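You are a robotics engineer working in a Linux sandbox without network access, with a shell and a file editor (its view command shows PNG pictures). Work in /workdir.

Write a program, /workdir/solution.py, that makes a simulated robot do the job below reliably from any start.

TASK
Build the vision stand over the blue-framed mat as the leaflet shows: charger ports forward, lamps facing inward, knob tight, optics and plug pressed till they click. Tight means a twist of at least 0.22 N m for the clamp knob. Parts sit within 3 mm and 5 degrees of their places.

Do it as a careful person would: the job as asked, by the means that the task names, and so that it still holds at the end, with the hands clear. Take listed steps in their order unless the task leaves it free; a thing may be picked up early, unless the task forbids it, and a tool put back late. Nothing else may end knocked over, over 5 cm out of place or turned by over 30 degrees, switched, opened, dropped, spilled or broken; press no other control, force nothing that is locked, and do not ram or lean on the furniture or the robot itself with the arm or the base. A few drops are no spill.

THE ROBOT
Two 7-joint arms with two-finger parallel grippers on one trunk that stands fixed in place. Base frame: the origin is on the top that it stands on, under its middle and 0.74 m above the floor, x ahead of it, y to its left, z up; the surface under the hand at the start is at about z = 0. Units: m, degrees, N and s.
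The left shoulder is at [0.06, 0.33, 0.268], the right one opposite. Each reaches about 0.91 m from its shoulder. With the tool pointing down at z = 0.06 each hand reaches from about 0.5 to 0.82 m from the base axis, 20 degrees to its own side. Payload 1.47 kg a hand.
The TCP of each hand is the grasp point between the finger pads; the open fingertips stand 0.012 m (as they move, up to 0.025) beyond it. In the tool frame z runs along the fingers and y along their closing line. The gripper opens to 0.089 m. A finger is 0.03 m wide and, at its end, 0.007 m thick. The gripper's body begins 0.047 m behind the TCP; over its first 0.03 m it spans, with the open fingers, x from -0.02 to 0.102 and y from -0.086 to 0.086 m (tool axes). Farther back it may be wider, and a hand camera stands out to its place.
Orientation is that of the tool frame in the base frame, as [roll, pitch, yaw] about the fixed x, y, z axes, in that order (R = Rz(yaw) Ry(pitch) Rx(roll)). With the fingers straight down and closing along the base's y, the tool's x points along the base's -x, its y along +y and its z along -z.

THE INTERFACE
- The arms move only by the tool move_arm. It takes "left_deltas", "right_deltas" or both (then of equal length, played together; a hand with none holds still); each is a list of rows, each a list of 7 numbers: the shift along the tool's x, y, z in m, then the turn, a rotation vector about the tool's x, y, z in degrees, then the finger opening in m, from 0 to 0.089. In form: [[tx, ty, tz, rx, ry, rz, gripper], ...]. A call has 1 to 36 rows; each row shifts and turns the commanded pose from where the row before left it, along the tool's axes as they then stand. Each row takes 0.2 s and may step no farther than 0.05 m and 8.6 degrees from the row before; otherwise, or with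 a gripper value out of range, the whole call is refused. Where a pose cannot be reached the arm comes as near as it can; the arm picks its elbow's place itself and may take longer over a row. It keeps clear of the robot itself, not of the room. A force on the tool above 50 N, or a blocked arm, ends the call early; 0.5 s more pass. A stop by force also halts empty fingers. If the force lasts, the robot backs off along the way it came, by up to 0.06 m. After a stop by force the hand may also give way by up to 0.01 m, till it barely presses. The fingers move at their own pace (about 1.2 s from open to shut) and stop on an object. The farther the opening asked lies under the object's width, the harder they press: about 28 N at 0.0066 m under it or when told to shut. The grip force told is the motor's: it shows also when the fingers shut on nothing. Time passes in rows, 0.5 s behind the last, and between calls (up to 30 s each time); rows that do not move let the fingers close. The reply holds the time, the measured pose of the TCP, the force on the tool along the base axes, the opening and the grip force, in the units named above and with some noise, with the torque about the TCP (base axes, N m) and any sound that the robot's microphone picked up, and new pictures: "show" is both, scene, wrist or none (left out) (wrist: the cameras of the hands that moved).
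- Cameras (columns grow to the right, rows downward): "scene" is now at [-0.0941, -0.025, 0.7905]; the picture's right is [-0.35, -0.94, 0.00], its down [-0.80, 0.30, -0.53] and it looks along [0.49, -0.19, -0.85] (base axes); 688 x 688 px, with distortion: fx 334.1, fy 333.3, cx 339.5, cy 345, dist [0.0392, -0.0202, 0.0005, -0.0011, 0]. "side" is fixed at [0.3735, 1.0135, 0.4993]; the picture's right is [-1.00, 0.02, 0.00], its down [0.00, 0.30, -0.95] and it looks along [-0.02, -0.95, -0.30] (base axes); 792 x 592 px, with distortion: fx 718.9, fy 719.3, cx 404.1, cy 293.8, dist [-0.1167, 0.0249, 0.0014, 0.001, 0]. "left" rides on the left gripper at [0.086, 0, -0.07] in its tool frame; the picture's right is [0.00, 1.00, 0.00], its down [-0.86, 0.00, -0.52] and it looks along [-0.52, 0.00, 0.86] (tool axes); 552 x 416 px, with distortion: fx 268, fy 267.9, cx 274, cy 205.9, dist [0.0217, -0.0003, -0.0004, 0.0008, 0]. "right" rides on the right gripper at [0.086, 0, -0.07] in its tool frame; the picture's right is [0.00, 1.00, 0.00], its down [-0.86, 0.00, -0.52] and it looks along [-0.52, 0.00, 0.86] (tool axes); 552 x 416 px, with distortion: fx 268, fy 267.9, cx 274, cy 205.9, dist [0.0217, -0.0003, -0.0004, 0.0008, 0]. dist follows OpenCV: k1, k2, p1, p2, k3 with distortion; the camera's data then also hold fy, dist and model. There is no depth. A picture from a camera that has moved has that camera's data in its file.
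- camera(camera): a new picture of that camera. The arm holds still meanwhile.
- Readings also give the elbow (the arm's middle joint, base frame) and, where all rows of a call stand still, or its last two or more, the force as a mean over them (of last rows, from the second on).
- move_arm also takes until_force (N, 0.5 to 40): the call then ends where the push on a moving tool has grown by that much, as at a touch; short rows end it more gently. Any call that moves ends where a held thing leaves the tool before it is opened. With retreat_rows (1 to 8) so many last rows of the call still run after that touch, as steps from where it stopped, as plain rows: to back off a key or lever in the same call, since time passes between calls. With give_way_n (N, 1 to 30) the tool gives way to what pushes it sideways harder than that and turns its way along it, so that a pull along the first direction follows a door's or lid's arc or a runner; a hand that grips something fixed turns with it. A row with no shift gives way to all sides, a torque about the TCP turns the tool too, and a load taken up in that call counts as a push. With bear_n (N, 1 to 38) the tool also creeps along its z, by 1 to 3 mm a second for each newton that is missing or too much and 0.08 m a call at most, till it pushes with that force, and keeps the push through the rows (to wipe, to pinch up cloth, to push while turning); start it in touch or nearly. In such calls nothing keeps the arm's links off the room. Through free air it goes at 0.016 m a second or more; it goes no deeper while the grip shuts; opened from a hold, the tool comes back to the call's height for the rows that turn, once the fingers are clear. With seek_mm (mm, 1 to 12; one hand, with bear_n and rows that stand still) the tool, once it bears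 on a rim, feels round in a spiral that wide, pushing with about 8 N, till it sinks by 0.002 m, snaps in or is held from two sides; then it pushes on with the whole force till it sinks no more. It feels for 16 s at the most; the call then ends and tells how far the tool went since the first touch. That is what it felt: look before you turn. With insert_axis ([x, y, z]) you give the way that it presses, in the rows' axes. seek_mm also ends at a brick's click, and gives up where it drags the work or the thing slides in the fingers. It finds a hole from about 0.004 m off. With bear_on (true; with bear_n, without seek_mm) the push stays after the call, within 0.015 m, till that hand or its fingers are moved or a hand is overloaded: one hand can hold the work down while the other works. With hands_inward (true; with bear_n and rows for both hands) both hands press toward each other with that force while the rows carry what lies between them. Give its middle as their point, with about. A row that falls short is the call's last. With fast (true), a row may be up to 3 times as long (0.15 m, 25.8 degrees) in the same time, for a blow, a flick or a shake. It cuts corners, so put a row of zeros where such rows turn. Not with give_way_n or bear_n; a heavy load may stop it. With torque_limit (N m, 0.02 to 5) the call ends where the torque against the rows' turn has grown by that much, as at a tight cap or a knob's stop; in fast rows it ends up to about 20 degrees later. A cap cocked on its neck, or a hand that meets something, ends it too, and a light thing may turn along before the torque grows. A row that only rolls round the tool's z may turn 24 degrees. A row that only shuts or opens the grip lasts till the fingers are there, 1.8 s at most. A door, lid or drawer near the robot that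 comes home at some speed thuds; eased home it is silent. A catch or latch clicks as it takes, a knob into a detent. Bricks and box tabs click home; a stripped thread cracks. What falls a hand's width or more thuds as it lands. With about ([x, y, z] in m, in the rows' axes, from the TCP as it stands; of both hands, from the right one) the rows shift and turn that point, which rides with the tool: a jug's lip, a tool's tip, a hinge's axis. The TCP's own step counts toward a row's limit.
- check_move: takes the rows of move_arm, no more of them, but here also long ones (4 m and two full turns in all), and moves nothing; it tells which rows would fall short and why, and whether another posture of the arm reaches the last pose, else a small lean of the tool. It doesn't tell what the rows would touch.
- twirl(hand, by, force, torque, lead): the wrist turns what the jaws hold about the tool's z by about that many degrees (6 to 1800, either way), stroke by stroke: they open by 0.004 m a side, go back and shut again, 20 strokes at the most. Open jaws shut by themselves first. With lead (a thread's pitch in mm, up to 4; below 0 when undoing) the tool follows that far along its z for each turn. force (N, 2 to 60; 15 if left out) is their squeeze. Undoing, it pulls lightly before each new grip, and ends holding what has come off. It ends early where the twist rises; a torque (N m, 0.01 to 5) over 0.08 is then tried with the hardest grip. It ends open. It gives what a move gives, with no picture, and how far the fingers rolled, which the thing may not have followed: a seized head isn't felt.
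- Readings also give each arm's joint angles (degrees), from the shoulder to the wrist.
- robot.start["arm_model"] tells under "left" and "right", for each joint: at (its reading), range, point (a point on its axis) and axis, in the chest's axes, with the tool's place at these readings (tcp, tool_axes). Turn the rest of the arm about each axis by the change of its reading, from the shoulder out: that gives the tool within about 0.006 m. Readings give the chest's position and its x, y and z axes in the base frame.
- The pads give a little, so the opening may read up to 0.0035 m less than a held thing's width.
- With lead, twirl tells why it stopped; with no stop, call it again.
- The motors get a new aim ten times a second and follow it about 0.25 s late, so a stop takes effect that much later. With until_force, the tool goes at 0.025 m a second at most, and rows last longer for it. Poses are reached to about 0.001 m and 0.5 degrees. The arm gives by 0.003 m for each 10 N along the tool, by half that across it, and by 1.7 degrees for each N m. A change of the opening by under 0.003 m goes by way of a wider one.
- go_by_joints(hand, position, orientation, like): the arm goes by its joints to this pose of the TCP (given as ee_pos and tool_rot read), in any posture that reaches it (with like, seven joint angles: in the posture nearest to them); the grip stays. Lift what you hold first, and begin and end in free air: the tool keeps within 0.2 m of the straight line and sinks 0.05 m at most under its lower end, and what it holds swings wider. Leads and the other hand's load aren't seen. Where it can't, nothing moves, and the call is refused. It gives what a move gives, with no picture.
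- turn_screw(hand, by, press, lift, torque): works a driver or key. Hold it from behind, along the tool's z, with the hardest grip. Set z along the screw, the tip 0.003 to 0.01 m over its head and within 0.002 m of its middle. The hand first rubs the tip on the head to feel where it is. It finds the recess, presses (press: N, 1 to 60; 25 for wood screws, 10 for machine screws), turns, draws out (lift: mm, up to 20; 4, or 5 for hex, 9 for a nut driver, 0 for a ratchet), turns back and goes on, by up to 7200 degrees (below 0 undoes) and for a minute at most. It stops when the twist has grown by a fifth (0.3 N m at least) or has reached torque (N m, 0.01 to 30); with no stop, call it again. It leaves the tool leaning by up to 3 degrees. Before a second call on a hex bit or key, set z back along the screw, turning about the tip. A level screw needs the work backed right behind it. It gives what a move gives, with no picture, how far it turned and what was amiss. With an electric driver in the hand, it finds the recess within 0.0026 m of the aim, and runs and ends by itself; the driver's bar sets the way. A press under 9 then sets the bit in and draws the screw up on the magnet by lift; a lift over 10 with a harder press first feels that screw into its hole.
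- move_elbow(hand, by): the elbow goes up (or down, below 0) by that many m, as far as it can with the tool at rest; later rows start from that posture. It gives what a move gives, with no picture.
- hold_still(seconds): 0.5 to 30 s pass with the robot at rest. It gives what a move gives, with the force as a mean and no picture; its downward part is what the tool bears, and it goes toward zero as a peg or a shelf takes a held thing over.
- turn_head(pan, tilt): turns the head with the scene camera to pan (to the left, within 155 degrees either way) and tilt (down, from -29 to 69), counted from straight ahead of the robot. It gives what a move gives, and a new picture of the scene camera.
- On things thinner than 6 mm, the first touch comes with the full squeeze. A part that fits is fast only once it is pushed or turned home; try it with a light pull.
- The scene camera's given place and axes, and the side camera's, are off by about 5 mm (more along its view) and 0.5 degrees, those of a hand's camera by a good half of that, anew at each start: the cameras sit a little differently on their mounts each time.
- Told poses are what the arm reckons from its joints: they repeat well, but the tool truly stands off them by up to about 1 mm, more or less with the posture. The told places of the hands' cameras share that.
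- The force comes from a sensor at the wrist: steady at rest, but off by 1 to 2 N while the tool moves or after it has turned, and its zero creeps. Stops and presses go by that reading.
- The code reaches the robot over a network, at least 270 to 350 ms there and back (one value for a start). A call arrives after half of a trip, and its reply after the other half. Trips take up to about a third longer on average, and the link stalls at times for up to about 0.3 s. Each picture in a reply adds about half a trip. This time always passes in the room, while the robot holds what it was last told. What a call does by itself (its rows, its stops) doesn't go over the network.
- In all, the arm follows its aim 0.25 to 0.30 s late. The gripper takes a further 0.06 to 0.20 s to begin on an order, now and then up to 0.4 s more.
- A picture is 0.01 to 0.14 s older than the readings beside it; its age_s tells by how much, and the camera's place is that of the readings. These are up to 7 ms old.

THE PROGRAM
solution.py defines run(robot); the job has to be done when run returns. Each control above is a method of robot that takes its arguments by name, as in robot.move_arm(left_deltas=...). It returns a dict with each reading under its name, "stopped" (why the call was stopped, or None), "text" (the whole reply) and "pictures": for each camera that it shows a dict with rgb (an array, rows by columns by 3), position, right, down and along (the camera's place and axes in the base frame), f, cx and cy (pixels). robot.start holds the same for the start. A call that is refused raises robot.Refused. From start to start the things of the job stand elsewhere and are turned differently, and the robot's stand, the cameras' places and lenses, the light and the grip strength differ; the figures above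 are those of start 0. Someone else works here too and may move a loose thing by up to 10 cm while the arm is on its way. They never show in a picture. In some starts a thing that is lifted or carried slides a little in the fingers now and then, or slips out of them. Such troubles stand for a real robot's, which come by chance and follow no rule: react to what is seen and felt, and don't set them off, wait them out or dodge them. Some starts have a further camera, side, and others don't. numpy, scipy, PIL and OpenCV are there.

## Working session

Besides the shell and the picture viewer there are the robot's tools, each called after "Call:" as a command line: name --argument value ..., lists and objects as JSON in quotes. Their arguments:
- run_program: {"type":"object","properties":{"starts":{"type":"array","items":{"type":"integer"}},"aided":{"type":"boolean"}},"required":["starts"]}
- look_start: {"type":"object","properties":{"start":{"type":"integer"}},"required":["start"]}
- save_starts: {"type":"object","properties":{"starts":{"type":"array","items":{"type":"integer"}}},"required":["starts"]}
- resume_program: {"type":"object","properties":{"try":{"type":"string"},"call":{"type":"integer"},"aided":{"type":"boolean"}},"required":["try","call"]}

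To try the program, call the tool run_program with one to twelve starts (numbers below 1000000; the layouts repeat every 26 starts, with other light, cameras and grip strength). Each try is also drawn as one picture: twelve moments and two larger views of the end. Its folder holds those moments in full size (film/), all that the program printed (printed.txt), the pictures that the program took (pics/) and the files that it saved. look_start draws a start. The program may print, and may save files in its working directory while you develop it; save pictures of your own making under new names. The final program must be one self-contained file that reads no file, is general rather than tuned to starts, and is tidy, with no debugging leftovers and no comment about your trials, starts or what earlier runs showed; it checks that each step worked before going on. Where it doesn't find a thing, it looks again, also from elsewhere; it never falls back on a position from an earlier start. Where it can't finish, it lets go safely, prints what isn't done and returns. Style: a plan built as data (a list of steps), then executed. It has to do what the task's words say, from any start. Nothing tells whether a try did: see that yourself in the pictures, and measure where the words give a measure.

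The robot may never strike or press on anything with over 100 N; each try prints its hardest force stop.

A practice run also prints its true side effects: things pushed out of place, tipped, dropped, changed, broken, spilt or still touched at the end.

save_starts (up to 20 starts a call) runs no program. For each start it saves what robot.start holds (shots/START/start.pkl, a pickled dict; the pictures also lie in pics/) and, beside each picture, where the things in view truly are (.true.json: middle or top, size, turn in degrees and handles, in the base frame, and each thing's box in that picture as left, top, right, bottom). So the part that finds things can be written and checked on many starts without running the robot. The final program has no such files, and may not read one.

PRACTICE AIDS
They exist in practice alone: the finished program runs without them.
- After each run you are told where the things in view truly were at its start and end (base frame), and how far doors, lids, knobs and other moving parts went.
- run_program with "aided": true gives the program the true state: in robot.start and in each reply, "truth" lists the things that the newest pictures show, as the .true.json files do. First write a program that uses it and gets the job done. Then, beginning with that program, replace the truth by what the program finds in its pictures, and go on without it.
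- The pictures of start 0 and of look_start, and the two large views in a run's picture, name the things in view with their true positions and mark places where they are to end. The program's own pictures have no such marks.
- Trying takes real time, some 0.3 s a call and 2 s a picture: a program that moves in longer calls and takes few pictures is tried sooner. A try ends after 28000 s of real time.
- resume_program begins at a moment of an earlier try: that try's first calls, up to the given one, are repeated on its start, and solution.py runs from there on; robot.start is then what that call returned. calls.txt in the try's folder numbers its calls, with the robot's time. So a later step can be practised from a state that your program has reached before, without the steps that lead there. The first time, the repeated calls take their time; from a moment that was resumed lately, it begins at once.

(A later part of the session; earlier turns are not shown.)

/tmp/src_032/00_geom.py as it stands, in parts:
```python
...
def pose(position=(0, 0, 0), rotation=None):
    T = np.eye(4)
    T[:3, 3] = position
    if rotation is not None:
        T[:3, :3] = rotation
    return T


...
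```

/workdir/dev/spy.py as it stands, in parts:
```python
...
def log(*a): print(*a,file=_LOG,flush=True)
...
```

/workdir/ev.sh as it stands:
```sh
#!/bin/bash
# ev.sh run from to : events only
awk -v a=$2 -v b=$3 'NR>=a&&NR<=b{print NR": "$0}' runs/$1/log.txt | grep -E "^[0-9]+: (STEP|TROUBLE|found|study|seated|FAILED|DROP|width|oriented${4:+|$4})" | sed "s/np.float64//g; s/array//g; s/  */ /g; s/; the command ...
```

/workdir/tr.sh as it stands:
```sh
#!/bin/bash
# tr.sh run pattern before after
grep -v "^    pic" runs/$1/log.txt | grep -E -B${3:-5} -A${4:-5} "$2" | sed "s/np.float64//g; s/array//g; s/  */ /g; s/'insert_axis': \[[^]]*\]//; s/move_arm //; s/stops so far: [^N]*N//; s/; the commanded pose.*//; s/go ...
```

```bash
cd /workdir && W=150 ./ev.sh 033_start31 1 9999 | grep -v oriented | tail -n +33 | head -44; echo; W=170 ./ev.sh 033_start59 1 9999 | grep -v oriented | sed -n '/STEP lens/,$p' | head -12; for s in 58 61; do W=250 ./tr.sh 033_start$s "above 50|force on the tool (rose|went|exceeded)|over 50" 3 3; done
```

```text
494: seated [-0.2 0.11 -0.74 0.11 -0.01 -0.09] 0.74 True [333.84 -54.71 39.47] ('TRUE', [0.334, -0.054, 0.039], -90.0, 0, [0.024, 0.054]) 
509: study side lamp 4 [(0.68)] [0. 0.16] 0 [ 224.99 -154.56 31.8 ] ('TRUE', [0.225, -0.155, 0.032], 96.0, 0, [0.0, 0.064])
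510: STEP side lamp 1.9 left 0 Grasp 0 0 [ 0. 0. 10.] Seat 0.0 0 0 MB441
524: width 0.0
543: seated [-0.72 -0.09 2.66 -0.04 -0.02 -0.12] 0.79 True [334.34 38.36 36.34] ('TRUE', [0.335, 0.038, 0.036], -90.0, 0, [0.004, 0.068]) 
563: study side lamp 4 [(0.63), (0.63)] [0. 1.13] 82 [303.19 216.59 14.49] ('TRUE', [0.303, 0.218, 0.015], -2.0, 82, [-0.005, 0.035])
564: STEP side lamp 15.8 left 0 Grasp 60 90 [ 0. 0. -2.] Spare None 82 0 MB442
583: TROUBLE the fingers did not get round the side lamp
604: study side lamp 4 [(0.63), (0.63)] [0. 0.65] 82 [303.2 216.45 14.52] ('TRUE', [0.303, 0.218, 0.015], -2.0, 82, [-0.005, 0.035])
605: STEP side lamp 17.2 left 0 Grasp 60 90 [ 0. 0. -2.] Spare None 82 0 MB461
624: TROUBLE the fingers did not get round the side lamp
645: study side lamp 4 [(0.64), (0.64)] [0. 0.64] 82 [303.19 216.51 14.6 ] ('TRUE', [0.303, 0.218, 0.015], -2.0, 82, [-0.005, 0.035])
646: STEP side lamp 19.2 left 0 Grasp -75 270 [ 0. 0. -2.] Spare None 82 90 MB493
665: TROUBLE the fingers did not get round the side lamp
686: study side lamp 4 [(0.64), (0.64)] [0. 0.71] 82 [303.23 216.51 14.69] ('TRUE', [0.303, 0.218, 0.015], -2.0, 82, [-0.005, 0.035])
687: STEP side lamp 20.7 left 0 Grasp -75 270 [ 0. 0. -2.] Spare None 82 90 MB537
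706: TROUBLE the fingers did not get round the side lamp
727: study side lamp 4 [(0.63), (0.63)] [0. 0.59] 82 [303.13 216.62 14.62] ('TRUE', [0.303, 0.218, 0.015], -2.0, 82, [-0.005, 0.035])
728: STEP side lamp 16.2 left 0 Grasp -45 270 [ 2.5 0. -4. ] Spare None 82 0 MB583
747: TROUBLE the fingers did not get round the side lamp
768: study side lamp 4 [(0.63), (0.63)] [0. 0.91] 82 [303.21 216.62 14.58] ('TRUE', [0.303, 0.218, 0.015], -2.0, 82, [-0.005, 0.035])
769: STEP side lamp 21.9 left 0 Grasp 75 90 [ 0. 0. -2.] Spare None 82 90 MB619
788: TROUBLE the fingers did not get round the side lamp
809: study side lamp 4 [(0.65), (0.65)] [0. 0.93] 82 [303.02 216.55 14.7 ] ('TRUE', [0.303, 0.218, 0.015], -2.0, 82, [-0.005, 0.035])
810: STEP side lamp 22.2 left 0 Grasp -75 270 [ 0. 0. -2.] Spare None 82 90 MB671
829: TROUBLE the fingers did not get round the side lamp
850: study side lamp 4 [(0.63), (0.63)] [0. 0.65] 82 [303.12 216.62 14.67] ('TRUE', [0.303, 0.218, 0.015], -2.0, 82, [-0.005, 0.035])
851: STEP side lamp 17.7 left 0 Grasp -45 270 [ 2.5 0. -4. ] Spare None 82 0 MB711
870: TROUBLE the fingers did not get round the side lamp
891: study side lamp 4 [(0.64), (0.64)] [0. 0.97] 82 [303.17 216.34 14.57] ('TRUE', [0.303, 0.218, 0.015], -2.0, 82, [-0.005, 0.035])
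892: STEP side lamp 23.4 left 0 Grasp 75 90 [ 0. 0. -2.] Spare None 82 90 MB757
911: TROUBLE the fingers did not get round the side lamp
932: study side lamp 4 [(0.63), (0.63)] [0. 0.66] 82 [303.2 216.57 14.36] ('TRUE', [0.303, 0.218, 0.015], -2.0, 82, [-0.005, 0.035])
933: STEP side lamp 19.4 left 0 Grasp 45 90 [-2.5 0. -4. ] Spare None 82 0 MB803
944: TROUBLE the side lamp is not where it was
964: found 4 [('side lamp', (0.26), ([331., 55., 47.]), 0), ('radio plug', (0.3), ([324., 321., 8.]), 90)]
983: study side lamp 4 [(0.09)] [0. 0.56] 0 [331.79 52.24 44.63] ('TRUE', [0.335, 0.038, 0.036], -90.0, 0, [0.004, 0.068])
1043: found 11 [('radio plug', (0.34), ([333., 320., 11.]), 100), ('side lamp', (0.28), ([290., 256., 27.]), 114)]
1064: study side lamp 4 [(0.33), (0.66)] [ 0.04 177.27] 82 [303.14 216.34 14.66] ('TRUE', [0.303, 0.218, 0.015], -2.0, 82, [-0.005, 0.035])
1065: STEP side lamp 24.1 left 0 Grasp 75 90 [ 0. 0. -2.] Spare None 82 90 MB979
1082: TROUBLE the left arm has no clear way
1083: STEP side lamp 25.0 right 0 Grasp -90 270 [0. 0. 0.] Spare None 82 90 MB979
1108: TROUBLE the right arm has no clear way
1110: STEP side lamp 21.3 right 0 Grasp 90 90 [0. 0. 0.] Spare None 82 90 MB979

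763: STEP lens 2.7 left 0 Grasp 0 120 [0. 0. 4.] Seat 0.0 0 0 MB429
778: width -0.4
781: TROUBLE the left arm has no clear way
812: found 4 [('lens', (0.59), ([ 386., -299., 21.]), 0)]
813: STEP lens 2.7 left 0 Grasp 0 120 [0. 0. 4.] Seat 0.0 0 0 MB427
815: TROUBLE the left arm has no clear way
816: STEP lens 3.1 left 0 Grasp 0 120 [0. 0. 4.] Seat 0.0 0 0 MB427
828: width -0.8
831: TROUBLE the left arm has no clear way
842: study lens 0 [(0.0)] [0. 0.] 0 [ 387.2 -300. 20.79] ('TRUE', [0.388, -0.3, 0.021], 179.0, 0, [0.0, 0.042])
864: found 4 [('lens', (0.66), ([ 387., -300., 21.]), 0)]
865: STEP lens 2.7 left 0 Grasp 0 120 [0. 0. 4.] Seat 0.0 0 0 MB427
```

```bash
cd /workdir && cat > sl.sh <<'E'
#!/bin/bash
# sl.sh run from to
sed -n "$2,$3p" runs/$1/log.txt | sed "s/np.float64//g; s/array//g; s/  */ /g; s/'insert_axis': \[[^]]*\]//; s/move_arm //; s/stops so far: [^N]*N//; s/; the commanded pose.*//; s/go_by_joints/J/; s/ M \[[^]]*\]//; s/{'show': 'wrist'}/PIC/; s/the force on the tool changed by as much as was asked/touch/" | grep -v "^ pic" | cut -c1-${W:-230}
E
chmod +x sl.sh; ./sl.sh 033_start59 750 835; for s in 58 61; do grep -n "50 N" runs/033_start$s/log.txt | cut -c1-300 | head -2; done
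```

```text
 #468 J r t 1589.1 p [284.7 -56.2 259.6] F [-0.6 0.1 0.6] w 72.4 0.1 dq1 q[ 24 -26 23 134 10 70 101]
 #469 r 3r t 1590.7 p [284.6 -56.2 259.6] F [-0.4 -0.2 0.9] w 72.4 0.2 
 #470 r 4r t 1592.3 p [285.2 -56.2 219.9] F [0.1 0.5 0.8] w 72.4 0.0 
 #471 r 8r {'until_force': 5} t 1594.9 p [284.3 -55.3 180.8] F [-0.2 -0.3 -0.2] w 72.4 0.0 
short [0. 0.35]
 #472 r 3r t 1596.8 p [284.1 -55.4 181.1] F [-1. -0.5 0.4] w 57.6 21.4 
 #473 r 3r {'until_force': 6} t 1598.2 p [284.2 -54.8 181.1] F [-0.5 -1.3 0.4] w 57.6 21.3 
 #474 r 9r {'until_force': 4} t 1600.2 p [284.6 -54.5 181.5] F [-1.1 -0.8 0.4] w 57.6 21.8 stopped in row 5 (right hand): touch
 #475 r 3r t 1602.1 p [284.6 -54.2 180.5] F [-0.1 0.2 -0.1] w 72.0 0.1 
 #476 r 3r t 1604.4 p [284.4 -54.2 225.8] F [-0.8 0. 0.2] w 72.0 0.0 
 #477 r 1r PIC t 1605.4 p [284.4 -54.3 225.8] F [-0.6 -0.1 0.3] w 72.0 0.1 
 #478 r 4r t 1607.3 p [284.4 -55.5 260. ] F [0. 0.3 0. ] w 72.0 0.1 
STEP lens 2.7 left 0 Grasp 0 120 [0. 0. 4.] Seat 0.0 0 0 MB429
 #479 J r t 1613.4 p [ 351.6 -505.7 307.3] F [-0.5 0.3 0. ] w 72.0 0.1 dq0 q[-46 -28 12 130 6 77 50]
 #480 J r t 1616.6 p [ -75.6 -622.6 348.6] F [-0.9 0.6 0.5] w 72.0 0.1 dq4 q[-111 -30 -3 125 -1 85 1]
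 #481 J l t 1625.3 p [ 234.4 -131.2 360. ] F [-0.7 0. -1. ] w 68.0 0.0 dq1 q[-151 20 -148 121 26 52 70]
 #482 J l t 1628.3 p [ 342.2 -305.6 149.2] F [ 0.9 -0.6 -0.1] w 68.0 0.1 dq4 q[-126 -57 -151 49 -24 79 -25]
 #483 l 1r PIC t 1630.0 p [ 342.4 -305.4 149.5] F [ 0.7 -0.4 -0.2] w 50.0 0.1 
recheck lens [0. 0.] 0.33 [ 343.18 -305.39 20.97] ('TRUE', [0.344, -0.305, 0.021], 179.0, 0, [0.0, 0.042])
 #484 l 5r t 1632.5 p [ 343.2 -304.3 89.9] F [ 0.8 -0.4 0.3] w 50.0 0.1 
 #485 l 1r PIC t 1633.5 p [ 342.8 -303.9 89.2] F [ 0.9 -0.3 -0.3] w 50.0 0.1 
recheck lens [0. 0.] 0.68 [ 343.18 -304.64 20.84] ('TRUE', [0.344, -0.305, 0.021], 179.0, 0, [0.0, 0.042])
 #486 l 8r {'until_force': 5} t 1636.4 p [ 344.1 -304.7 49.3] F [0. 0.1 0.2] w 50.0 0.1 
short [0. 0.05]
 #487 l 3r t 1638.4 p [ 344.1 -304.5 48.8] F [ 0. -0.4 0.5] w 35.6 21.1 
width -0.4
 #488 l 4r {'until_force': 15} t 1640.1 p [ 344.2 -304.4 64.2] F [-0.3 0.1 -1. ] w 35.6 20.9 
 #489 l 6r t 1642.4 p [ 341.6 -304.9 149.1] F [ 0.2 0.1 -0.9] w 35.6 21.6 
TROUBLE the left arm has no clear way
 #490 l 4r {'until_force': 15} t 1653.1 p [ 342.2 -304.4 164. ] F [ 0. -0.1 -0.9] w 35.6 21.1 
 #491 l 3r t 1663.7 p [ 386.8 -299.6 163.9] F [-0.2 -0.2 -1.1] w 35.6 21.0 left hand out of reach, approached as far as the arm can: row 3 (row 3: the arm is stretched; short by 0.015 m and 0.0 degrees)
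 #492 l 33r {'until_force': 3} t 1669.7 p [ 387. -299.4 48.9] F [0.5 0.3 0.2] w 35.6 21.2 stopped in row 25 (left hand): touch
 #493 l 3r t 1671.5 p [ 387. -299.5 48.9] F [ 0.5 0.3 -0.3] w 40.4 0.0 
 #494 l 5r t 1673.4 p [ 386.5 -299.4 119.7] F [ 0.2 0.3 -0.3] w 40.4 0.1 
 #495 J r t 1681.0 p [ 219.1 -582.5 288.4] F [-0.8 0.6 0.6] w 72.0 0.0 dq2 q[-69 -37 8 139 6 77 59]
 #496 J r REFUSED [-30.57 -42.89 22.03 152.58 14.76 69.4 115.5 ] it found no way there; nothing moved
 #496 r 10r t 1684.3 p [ 329.4 -382.2 223. ] F [-1.8 -4.6 4.2] w 72.8 2.8 right hand out of reach, approached as far as the arm can: row 10 (row 10: the arm would meet the other arm; short by 0.025 m and 1.0 degrees)
 #497 r 3r t 1685.4 p [ 330.2 -382.3 223.3] F [-2.9 -3.3 4. ] w 72.4 1.9 right hand out of reach, approached as far as the arm can: row 1 (row 1: the arm would meet the other arm; short by 0.019 m and 0.0 degrees)
 #498 J r t 1689.3 p [ -76.4 -623.2 348.7] F [-0.8 0.7 1.1] w 72.0 0.0 dq4 q[-111 -30 -3 125 -1 85 2]
 #499 J r t 1724.3 p [ 240.2 -374.3 244.3] F [-0.5 0.4 1.7] w 72.0 0.0 dq3 q[ -18 -47 -3 150 5 91 -156]
 #500 r 3r t 1726.2 p [ 240. -374.2 244.5] F [-0.7 0.6 1.5] w 88.8 0.0 
 #501 r 1r PIC t 1727.4 p [ 240. -374.2 244.5] F [-0.4 0.5 1.5] w 88.8 0.0 
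 #502 J r t 1732.0 p [ -76.6 -622.3 348.3] F [-0.6 0.6 0.2] w 88.8 0.0 dq4 q[-111 -30 -3 125 -1 85 1]
 #503 J r t 1764.6 p [ 202.3 -661.7 290.7] F [-0.1 -0.3 0. ] w 88.8 0.1 dq2 q[-79 -22 11 128 3 76 10]
 #504 J r t 1767.0 p [ 425.8 -460. 223.9] F [-0.2 0.2 -0.2] w 88.8 0.1 dq2 q[-50 -14 27 130 9 66 18]
 #505 r 1r PIC t 1768.9 p [ 426.1 -459.1 223.6] F [ 0.3 -0.1 -0.2] w 88.8 0.0 
 #506 J r t 1771.1 p [ 202. -661.3 289.8] F [-0.2 0.3 -0.1] w 88.8 0.0 dq3 q[-80 -22 11 128 4 76 10]
 #507 J r t 1772.8 p [ -77.6 -622.1 348.1] F [-0.4 0.5 0.8] w 88.8 0.1 dq4 q[-111 -30 -3 125 -1 85 1]
 #508 J r t 1805.6 p [ 236.5 -683.3 246.4] F [-0.1 0. -0.7] w 88.8 0.2 dq4 q[-104 -10 45 121 -7 76 1]
 #509 J r t 1807.8 p [ 513.7 -388.5 223.8] F [ 0.6 -0.8 -0.7] w 88.8 0.0 dq2 q[-90 11 87 116 -12 68 2]
 #510 r 1r PIC t 1809.6 p [ 514.3 -389.2 223.5] F [ 0.4 0.1 -0.5] w 88.8 0.1 
 #511 J r t 1812.8 p [ 240.4 -682.4 248.8] F [ 0.2 0. -0.7] w 88.8 0.1 dq4 q[-106 -10 47 120 -5 77 1]
 #512 J r t 1815.5 p [ -76.2 -622.5 349.2] F [-0.5 0.2 0.7] w 88.8 0.0 dq4 q[-112 -30 -3 125 -1 85 1]
 #513 J r t 1847.8 p [ 255.5 -449.3 223.2] F [-0.1 -0.2 -0.2] w 88.8 0.0 dq2 q[-57 -52 18 156 17 78 40]
 #514 r 1r PIC t 1849.7 p [ 255.8 -449.1 223.1] F [-0.5 0.3 0.4] w 88.8 0.1 
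found 4 [('lens', (0.59), ([ 386., -299., 21.]), 0)]
STEP lens 2.7 left 0 Grasp 0 120 [0. 0. 4.] Seat 0.0 0 0 MB427
 #515 J r t 1856.3 p [ -77.3 -622.5 348.6] F [-0.5 0.6 1. ] w 88.8 0.1 dq4 q[-111 -30 -3 125 -2 85 1]
TROUBLE the left arm has no clear way
STEP lens 3.1 left 0 Grasp 0 120 [0. 0. 4.] Seat 0.0 0 0 MB427
 #516 J l t 1879.9 p [ 386.1 -299.2 148.9] F [ 5.5 -0.9 0.2] w 40.8 0.0 dq6 q[-129 -67 -138 33 -38 88 -166]
 #517 l 1r PIC t 1881.3 p [ 385.9 -299.2 148.6] F [ 5.4 -1.1 0.3] w 49.6 0.1 
recheck lens [0. 0.] 0.69 [ 386.9 -299.32 20.91] ('TRUE', [0.387, -0.3, 0.021], 179.0, 0, [0.0, 0.042])
 #518 l 5r t 1883.7 p [ 386.6 -300.4 89.3] F [ 5.4 -1.5 0. ] w 49.6 0.1 
 #519 l 1r PIC t 1884.8 p [ 386.4 -300.5 89.5] F [ 5.5 -1.2 -0.1] w 49.6 0.0 
recheck lens [0. 0.] 0.42 [ 387.2 -300. 20.79] ('TRUE', [0.387, -0.3, 0.021], 179.0, 0, [0.0, 0.042])
 #520 l 10r {'until_force': 5} t 1888.2 p [ 387.1 -301.2 49.9] F [-0.1 0.2 0.5] w 49.6 0.1 
short [0. 0.17]
 #521 l 3r t 1890.5 p [ 387.1 -301.1 49.7] F [0.2 0.2 0.6] w 35.2 21.9 
width -0.8
 #522 l 3r {'until_force': 15} t 1892.0 p [ 387. -301. 64.5] F [-0.3 -0.3 -0.8] w 35.2 22.6 
 #523 l 6r t 1894.1 p [ 386.1 -301. 149.5] F [-0.1 0.2 -1.1] w 35.2 22.2 
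TROUBLE the left arm has no clear way
 #524 l 4r {'until_force': 15} t 1907.4 p [ 385.8 -299.1 163.8] F [-0.4 -0.2 -0.6] w 35.2 22.0 
 #525 J l t 1917.4 p [ 387.5 -300.1 149.5] F [-0.5 -0.5 -0.7] w 35.2 22.2 dq3 q[-128 -67 -141 31 -35 88 -167]
 #526 l 6r t 1919.5 p [ 386.7 -301. 80.4] F [-0.6 -0.2 -0.4] w 35.2 22.3 
 #527 l 1r PIC t 1920.6 p [ 386.7 -301. 80.7] F [-0.5 -0.2 -0.9] w 35.2 22.2 
119:  #88 move_arm r 3r  t 247.8 p [135.9  31.7 146.9] F [1.  0.6 0. ] M [-0.06  0.11  0.04] w 88.8 0.2  stops so far: 1, the hardest at 50 N stopped in row 3 (right hand): the force on the tool passed its limit at 50 N (the readings are from after the stop); the commanded pose is now the measured o
123:  #89 move_arm r 2r  t 279.4 p [136.8  32.2 186.9] F [0.8 1.2 0. ] M [-0.14  0.1   0.08] w 88.8 0.1  stops so far: 1, the hardest at 50 N
241:  #160 move_arm l 5r {'bear_n': 8, 'seek_mm': 4, 'insert_axis': [-0.007347774812038516, -0.0024472677759281324, 0.9999700100931749]} t 476.2 p [219.8   9.1  41.7] F [ 0.  -0.6  0.7] M [ 0.    0.02 -0.01] w 15.8 25.3  the left tool went since the first touch: [-0.0001, 0.0007, -0.0014] stops so f
243:  #161 move_arm l 3r  t 478.1 p [219.8   9.1  41.7] F [ 0.2  0.1 -0.1] M [-0.01  0.02 -0.02] w 29.7 0.1  stops so far: 1, the hardest at 50 N
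```

```bash
cd /workdir && ls && wc -l src/*.py && cat src/50_motion.py
```

```text
__pycache__
dev
ev.sh
lay.py
lg.sh
mk.sh
pics
runs
shots
sl.sh
solution.py
src
start0
tr.sh
    85 src/00_geom.py
   100 src/10_kin.py
   204 src/20_shape.py
    71 src/30_robot.py
    30 src/35_parts.py
    99 src/36_kit.py
   256 src/40_picture.py
   165 src/45_search.py
   206 src/46_find.py
   343 src/50_motion.py
   249 src/60_bench.py
   329 src/70_grasp.py
   388 src/80_job.py
  2525 total
# ---------------------------------------------------------------- moving the arms

REST = np.array([-115.0, -30, 0, 125, 0, 85, 0])


class Trouble(Exception):
    """Something that was tried did not work. The weight tells how much that speaks against trying it again."""
    weight = 1.5


class Blocked(Trouble):
    """An arm could not go where it was sent."""
    weight = 5.0


class OutOfReach(Blocked):
    """An arm would have come too near the robot itself, or to the end of a joint."""


class Rethink(Trouble):
    """A part is not quite as the move was planned for."""
    weight = 0.3


class Plane:
    """All that lies below the x-y plane of a pose."""

    def __init__(self, T):
        self.T = T

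    def distance(self, points):
        return (points - self.T[:3, 3]) @ self.T[:3, 2]


class Room:
    """What an arm must keep off: all below a floor, the wall behind the table, and a cloud of points."""

    def __init__(self, points, wall, floor):
        self.tree, self.wall, self.floor = cKDTree(points), wall, floor

    def distances(self, points, limit):
        """How far the points are from the cloud and the wall, up to the limit, and how high over the floor."""
        nearest = np.minimum(self.tree.query(points, distance_upper_bound=limit)[0], limit)
        return np.array([np.minimum(nearest, self.wall.distance(points)), points[..., 2] - self.floor])


def gaps(a, b):
    """The gap between each sphere of a (n, i, 4) and each of b (n, j, 4)."""
    squares = (np.sum(a[..., :3] ** 2, -1)[..., None] + np.sum(b[..., :3] ** 2, -1)[..., None, :]
               - 2 * a[..., :3] @ transposed(b[..., :3]))
    return np.sqrt(np.maximum(squares, 0)) - a[..., 3, None] - b[..., None, :, 3]


def wrist_flip(q):
    """0 for postures with the wrist the usual way round, else the way in which it is rolled over."""
    return np.sign(q[..., 4]) * ((q[..., 5] < 0) & (abs(q[..., 4]) > 90))


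@lru_cache(40)
def sparse_cloud(shape):
    return thinned(np.r_[shape.creases[0], shape.skin[0]], 14 * MM)


class Arm:
    """One arm: its readings, its clearances and its moves."""
    SELF_GAP, NEIGHBOUR_GAP, ROOM_GAP, TOOL_GAP = 14 * MM, 48 * MM, 20 * MM, 14 * MM
    PACE = np.array([1.0, 1.0, 0.8, 0.8, 0.6, 0.6, 0.4])
    LINK = LIMB_LINKS[:, None]
    OWN_GAPS = np.select([(LINK >= 5) & (LIMB_LINKS == 0), LINK + (LINK == 6) - LIMB_LINKS >= 3],
                         [NEIGHBOUR_GAP, SELF_GAP], -np.inf)

    def __init__(self, robot, name, sounds):
        self.robot, self.name, self.sounds = robot, name, sounds
        self.chain = Chain(robot.start['arm_model'][name], robot.start['chest position'])
        self.foot = Body(ARM_FOOT, pose(self.chain.shoulder * [1, 1, 0]))
        self.mount = Mount()
        self.other = None
        self.load = None
        self.opening = OPEN
        self.reckoning = pose()
        self.way_in = []
        self.read(robot.start)
        self.waiting = self.spheres(self.q)[0]

    def read(self, reply):
        position, angles, self.q, self.force, self.torque = (
            np.array(reply[f'{self.name}_{key}'], float)
            for key in ('ee_pos', 'tool_rot', 'joint angles', 'contact_force', 'ft_torque'))
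        self.told = pose(position, Rotation.from_euler('xyz', angles, degrees=True).as_matrix())
        self.width = reply[f'{self.name}_gripper_width']
        if reply.get('heard'):
            self.sounds.append(reply['heard'])
        return reply

    @property
    def holding(self):
        """Whether something keeps the fingers from closing as far as they were told to."""
        return self.width > self.opening + 2.5 * MM

    @property
    def T(self):
        """The tool's pose, in agreement with the place told for its camera in the last picture."""
        return self.told @ self.reckoning

    def picture(self, *poses):
        """Go straight through the poses, if any, and take a picture at rest."""
        if poses:
            self.glide(*poses)
        data = self.play(self.still(1), show='wrist')['pictures'][self.name]
        self.reckoning = inverse(self.told) @ camera_pose(data) @ inverse(HAND_CAMERA)
        spheres = np.r_[self.spheres(self.q)[0, LIMB_LINKS < 5], self.neighbours]
        return Picture(data, self.mount, spheres, Body(fingers_shape(round(self.width, 3)), self.T))

    # Clearances

    def spheres(self, q):
        origins, axes = self.chain.frames(q)
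        middles = origins[:, LIMB_LINKS] + np.einsum('nkij,kj->nki', axes[:, LIMB_LINKS], LIMB_BEADS[:, :3])
        return np.insert(middles, 3, LIMB_BEADS[:, 3], 2)

    @property
    def neighbours(self):
        """The mast, and the other arm where it waits while this one works."""
        return np.r_[self.other.waiting, MAST_BEADS]

    def from_foot(self, T):
        """The level way to that pose from the nearer of the two arms' feet."""
        return min(((T - arm.foot.T)[:3, 3] * [1, 1, 0] for arm in (self, self.other)), key=np.linalg.norm)

    def limb_slack(self, q, room):
        """For each posture, how much more room the links have than they need."""
        own = self.spheres(q)
        limbs = own[:, (LIMB_LINKS > 0) & (LIMB_LINKS < 6)]
        return np.min([(gaps(own, own) - self.OWN_GAPS).min((1, 2)),
                       gaps(own, self.neighbours).min((1, 2)) - self.NEIGHBOUR_GAP,
                       (room.distances(limbs[..., :3], 0.09) - limbs[..., 3]).min((0, 2)) - self.ROOM_GAP], 0)

    def tool_slack(self, positions, rotations, room, opening=None):
        """How much more room than they need the gripper and its load have, from things and from the floor."""
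        points = sparse_cloud(gripper_shape(round(opening or self.width, 2)))
        if self.load:
            points = np.r_[points, apply(self.load.T, sparse_cloud(self.load.shape))]
        points = points @ transposed(rotations) + positions[..., None, :]
        return room.distances(points, 0.03).min(-1) - self.TOOL_GAP

    def has_room(self, T, room, opening=None):
        return self.tool_slack(T[:3, 3], T[:3, :3], room, opening).min() >= 0

    def slack(self, q, room):
        """The slack of the links and both slacks of the tool (3, n) in these postures."""
        origins, axes = self.chain.frames(q)
        return np.vstack([self.limb_slack(q, room), self.tool_slack(origins[:, 6], axes[:, 6], room)])

    def trace(self, q, poses, room, leeway=0.0):
        """The posture that the arm ends in if its tool goes through the poses, or None if it cannot."""
        path = [q]
        for T in poses[::-3][::-1]:
            path.append(self.chain.follow(path[-1], T))
            if path[-1] is None or abs(path[-1] - path[-2]).max() > 60:
                return None
        return path[-1] if self.limb_slack(np.array(path), room).min() > -leeway else None

    def postures(self, poses, room, flip=None):
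        """Postures at the first pose from which the tool can go on through the others, the best first.

        Each comes with a measure of its awkwardness.
        """
        options = self.chain.postures(poses[-1], 7.0)
        options = options if flip is None else options[wrist_flip(options) == flip]
        if not len(options):
            return
        x, y = self.spheres(options)[..., :2].T
        behind_mast = np.any((x < 0) & (abs(y) < 0.04), 0)
        slack = np.where(behind_mast, 0, self.limb_slack(options, room))
        ends = np.minimum(options - self.chain.low, self.chain.high - options)
        awkward = (2 * ramp(slack, 0.02, 0) + np.sum(ramp(ends, 20, 0) ** 2, 1) + ramp(options[:, 3], 55, 25)
                   + 0.5 * ramp(abs(options[:, 1]), 12, 0) + 0.5 * ramp(abs(options[:, 5]), 15, 0)
                   + 2 * ramp(options[:, 3], 155, 172) + 2 * ramp(options[:, 1], -55, -90)
                   + ramp(abs(options[:, 0]), 115, 160) + np.sum((options[:, [2, 4]] / 120) ** 2, 1))
        travel = np.linalg.norm((options - self.q) * self.PACE, axis=1) / 250
        for index in [i for i in np.argsort(awkward + travel) if slack[i] > 0][:12:2]:
            if (q := self.trace(options[index], poses[-2::-1], room)) is not None:
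                yield q, awkward[index] + 2 * ramp(self.limb_slack(q, room)[0], 0.016, 0)

    # Moves through free air

    def route(self, goal, room):
        """Postures that lead to the goal along clear straight lines of the joints, or None.

        Near either end, the route may lack as much room as that end does.
        """
        lack = np.minimum(self.slack(np.array([self.q, goal]), room) - MM, 0)

        def clear(a, b):
            line = np.linspace(a, b, 2 + int(np.linalg.norm((b - a) * self.PACE) / 2))
            nearness = [ramp(np.linalg.norm((line - end) * self.PACE, axis=1), 25, 8) for end in (self.q, goal)]
            needed = np.min(lack[..., None] * nearness, 1)
            return all(np.all(self.slack(line[part], room) >= needed[:, part])
                       for part in (slice(len(line) // 2 % 5, None, 5), slice(None)))

        def exits(q):
            away = self.from_foot(T := self.chain.forward(q))
            ways = [0.04 * EZ, 0.1 * EZ] if np.linalg.norm(away) > 0.18 else [0.1 * unit(away), 0.15 * EX + 0.04 * EZ]
            ends = [self.chain.follow(q, pose(way) @ T) for way in ways]
            return [[q]] + [[q, end] for end in ends if end is not None and clear(q, end)]

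        def nearest(tree, q):
            return min(tree, key=lambda branch: np.linalg.norm((branch[-1] - q) * self.PACE))

        def shortened(path):
            if len(path) == 1:
                return []
            skip = next(i for i in range(len(path) - 1, 0, -1) if i == 1 or clear(path[0], path[i]))
            return [path[skip]] + shortened(path[skip:])

        if clear(self.q, goal):
            return [goal]
        trees = exits(self.q), exits(goal)
        pairs = sorted(itertools.product(*map(enumerate, trees)), key=lambda pair: pair[0][0] ** 2 + pair[1][0] ** 2)
        for (_, out), (_, back) in pairs[1:]:
            if clear(out[-1], back[-1]):
                return shortened(out + back[::-1])
        random = np.random.default_rng(0)
        for count in range(300):
            aim = self.q + random.random() * (goal - self.q)
            if self.load:
                aim = self.chain.follow(aim, pose(0.08 * (random.normal(size=3) + EZ)) @ self.chain.forward(aim))
            else:
                aim[1:6] += random.random() * (REST[1:6] - aim[1:6])
                aim = np.clip(aim + random.normal(size=7) * (6 + count / 12), self.chain.low + 15, self.chain.high - 15)
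            if aim is None or self.slack(aim, room).min() < 0:
                continue
            branches = [nearest(tree, aim) for tree in trees]
            reached = [clear(branch[-1], aim) for branch in branches]
            if all(reached):
                return shortened(branches[0] + [aim] + branches[1][::-1])
            for tree, branch in itertools.compress(zip(trees, branches), reached):
                tree.append(branch + [aim])
        return None

    def legs(self, a, b):
        """Cut a line of the joints into legs on which the tool keeps near a straight line."""
        tcp = self.chain.frames(np.linspace(a, b, 9))[0][:, 6]
        bulge = np.linalg.norm(tcp - np.linspace(tcp[0], tcp[-1], 9), axis=1).max()
        if bulge < 0.12 and tcp[:, 2].min() > min(tcp[0, 2], tcp[-1, 2]) - 0.03:
            return [b]
        return self.legs(a, (a + b) / 2) + self.legs((a + b) / 2, b)

    def swing(self, q):
        """Go to a posture by the joints or, if that is refused, along the tool's path."""
        T = self.chain.forward(q)
        angles = Rotation.from_matrix(T[:3, :3]).as_euler('xyz', degrees=True)
        try:
            reply = self.read(self.robot.go_by_joints(
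                hand=self.name, position=T[:3, 3].tolist(), orientation=angles.tolist(), like=q.tolist()))
        except self.robot.Refused:
            line = np.linspace(self.q, q, 2 + int(abs(q - self.q).max() / 12))
            return self.glide(*map(self.chain.forward, line[1:]), step=0.04, swing=8.0)
        if reply['stopped']:
            raise Blocked(f'the {self.name} arm was stopped: {reply["stopped"]}')

    def back_off(self, room):
        """Take the tool a little farther from the robot, if there is room for that."""
        T = pose(0.06 * unit(self.from_foot(self.T))) @ self.T
        if self.has_room(T, room):
            self.glide(T)

    def travel(self, goal, room):
        """Go to a posture by a clear route, which is planned anew where the arm has strayed from it.

        Tells whether the tool got there.
        """
        for _ in range(4):
            route = self.route(goal, room)
            if route is None:
                break
            try:
                for q in [q for a, b in itertools.pairwise([self.q] + route) for q in self.legs(a, b)]:
                    self.swing(q)
                    if abs(self.spheres(q) - self.spheres(self.q)).max() > 0.03:
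                        break
            except OutOfReach:
                self.back_off(room)
            if close(self.T, self.chain.forward(goal), 0.012, 4):
                return True
        return False

    def park(self, room):
        for _ in range(2):
            if abs(self.q - REST).max() > 20:
                with suppress(Blocked):
                    self.travel(REST, room)
        self.waiting = self.spheres(self.q)[0]

    # Straight moves

    def rows(self, *poses, step=0.02, swing=6.0):
        """Rows that lead from where the tool is through the poses."""
        rows = []
        for a, b in itertools.pairwise((self.T, *poses)):
            distance, angle = apart(a, b)
            count = int(max(1, np.ceil(distance / step), np.ceil(angle / swing)))
            whole = step_of(inverse(a) @ b)
            for i in range(count):
                row = step_of(inverse(nudge(whole * i / count)) @ nudge(whole * (i + 1) / count))
                rows.append([*row[:3].tolist(), *np.degrees(row[3:]).tolist(), self.opening])
        return rows

    def still(self, count):
        return [[0.0] * 6 + [self.opening]] * count

    def play(self, rows, **options):
        for first in range(0, len(rows), 36):
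            reply = self.read(self.robot.move_arm(**{f'{self.name}_deltas': rows[first:first + 36]}, **options))
            if reply['stopped']:
                break
            if 'out of reach' in reply['text']:
                raise OutOfReach(f'the {self.name} arm cannot reach that far')
        return reply

    def glide(self, *poses, rest=0, **pace):
        if stopped := self.play(self.rows(*poses, **pace) + self.still(rest))['stopped']:
            raise Blocked(f'the {self.name} arm was stopped: {stopped}')

    def feel(self, *poses, force, step):
        """Go slowly through the poses till the tool meets something."""
        self.play(self.rows(*poses, step=step), until_force=force)

    def inch(self, way):
        """Shift the tool's aim by a small step, given in the base frame, and let the force settle."""
        self.play([[*(way @ self.T[:3, :3]).tolist(), 0.0, 0.0, 0.0, self.opening]] + self.still(2))

    def withdraw(self):
        """Go back up the way that the tool came down."""
        way, self.way_in = [T for T in self.way_in[::-1] if T[2, 3] > self.T[2, 3] + 0.012], []
        if way:
            self.glide(shift(z=0.01) @ self.T, *way)

    def grip(self, opening):
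        self.opening = float(np.clip(opening, 0, OPEN))
        self.play(self.still(3))
```

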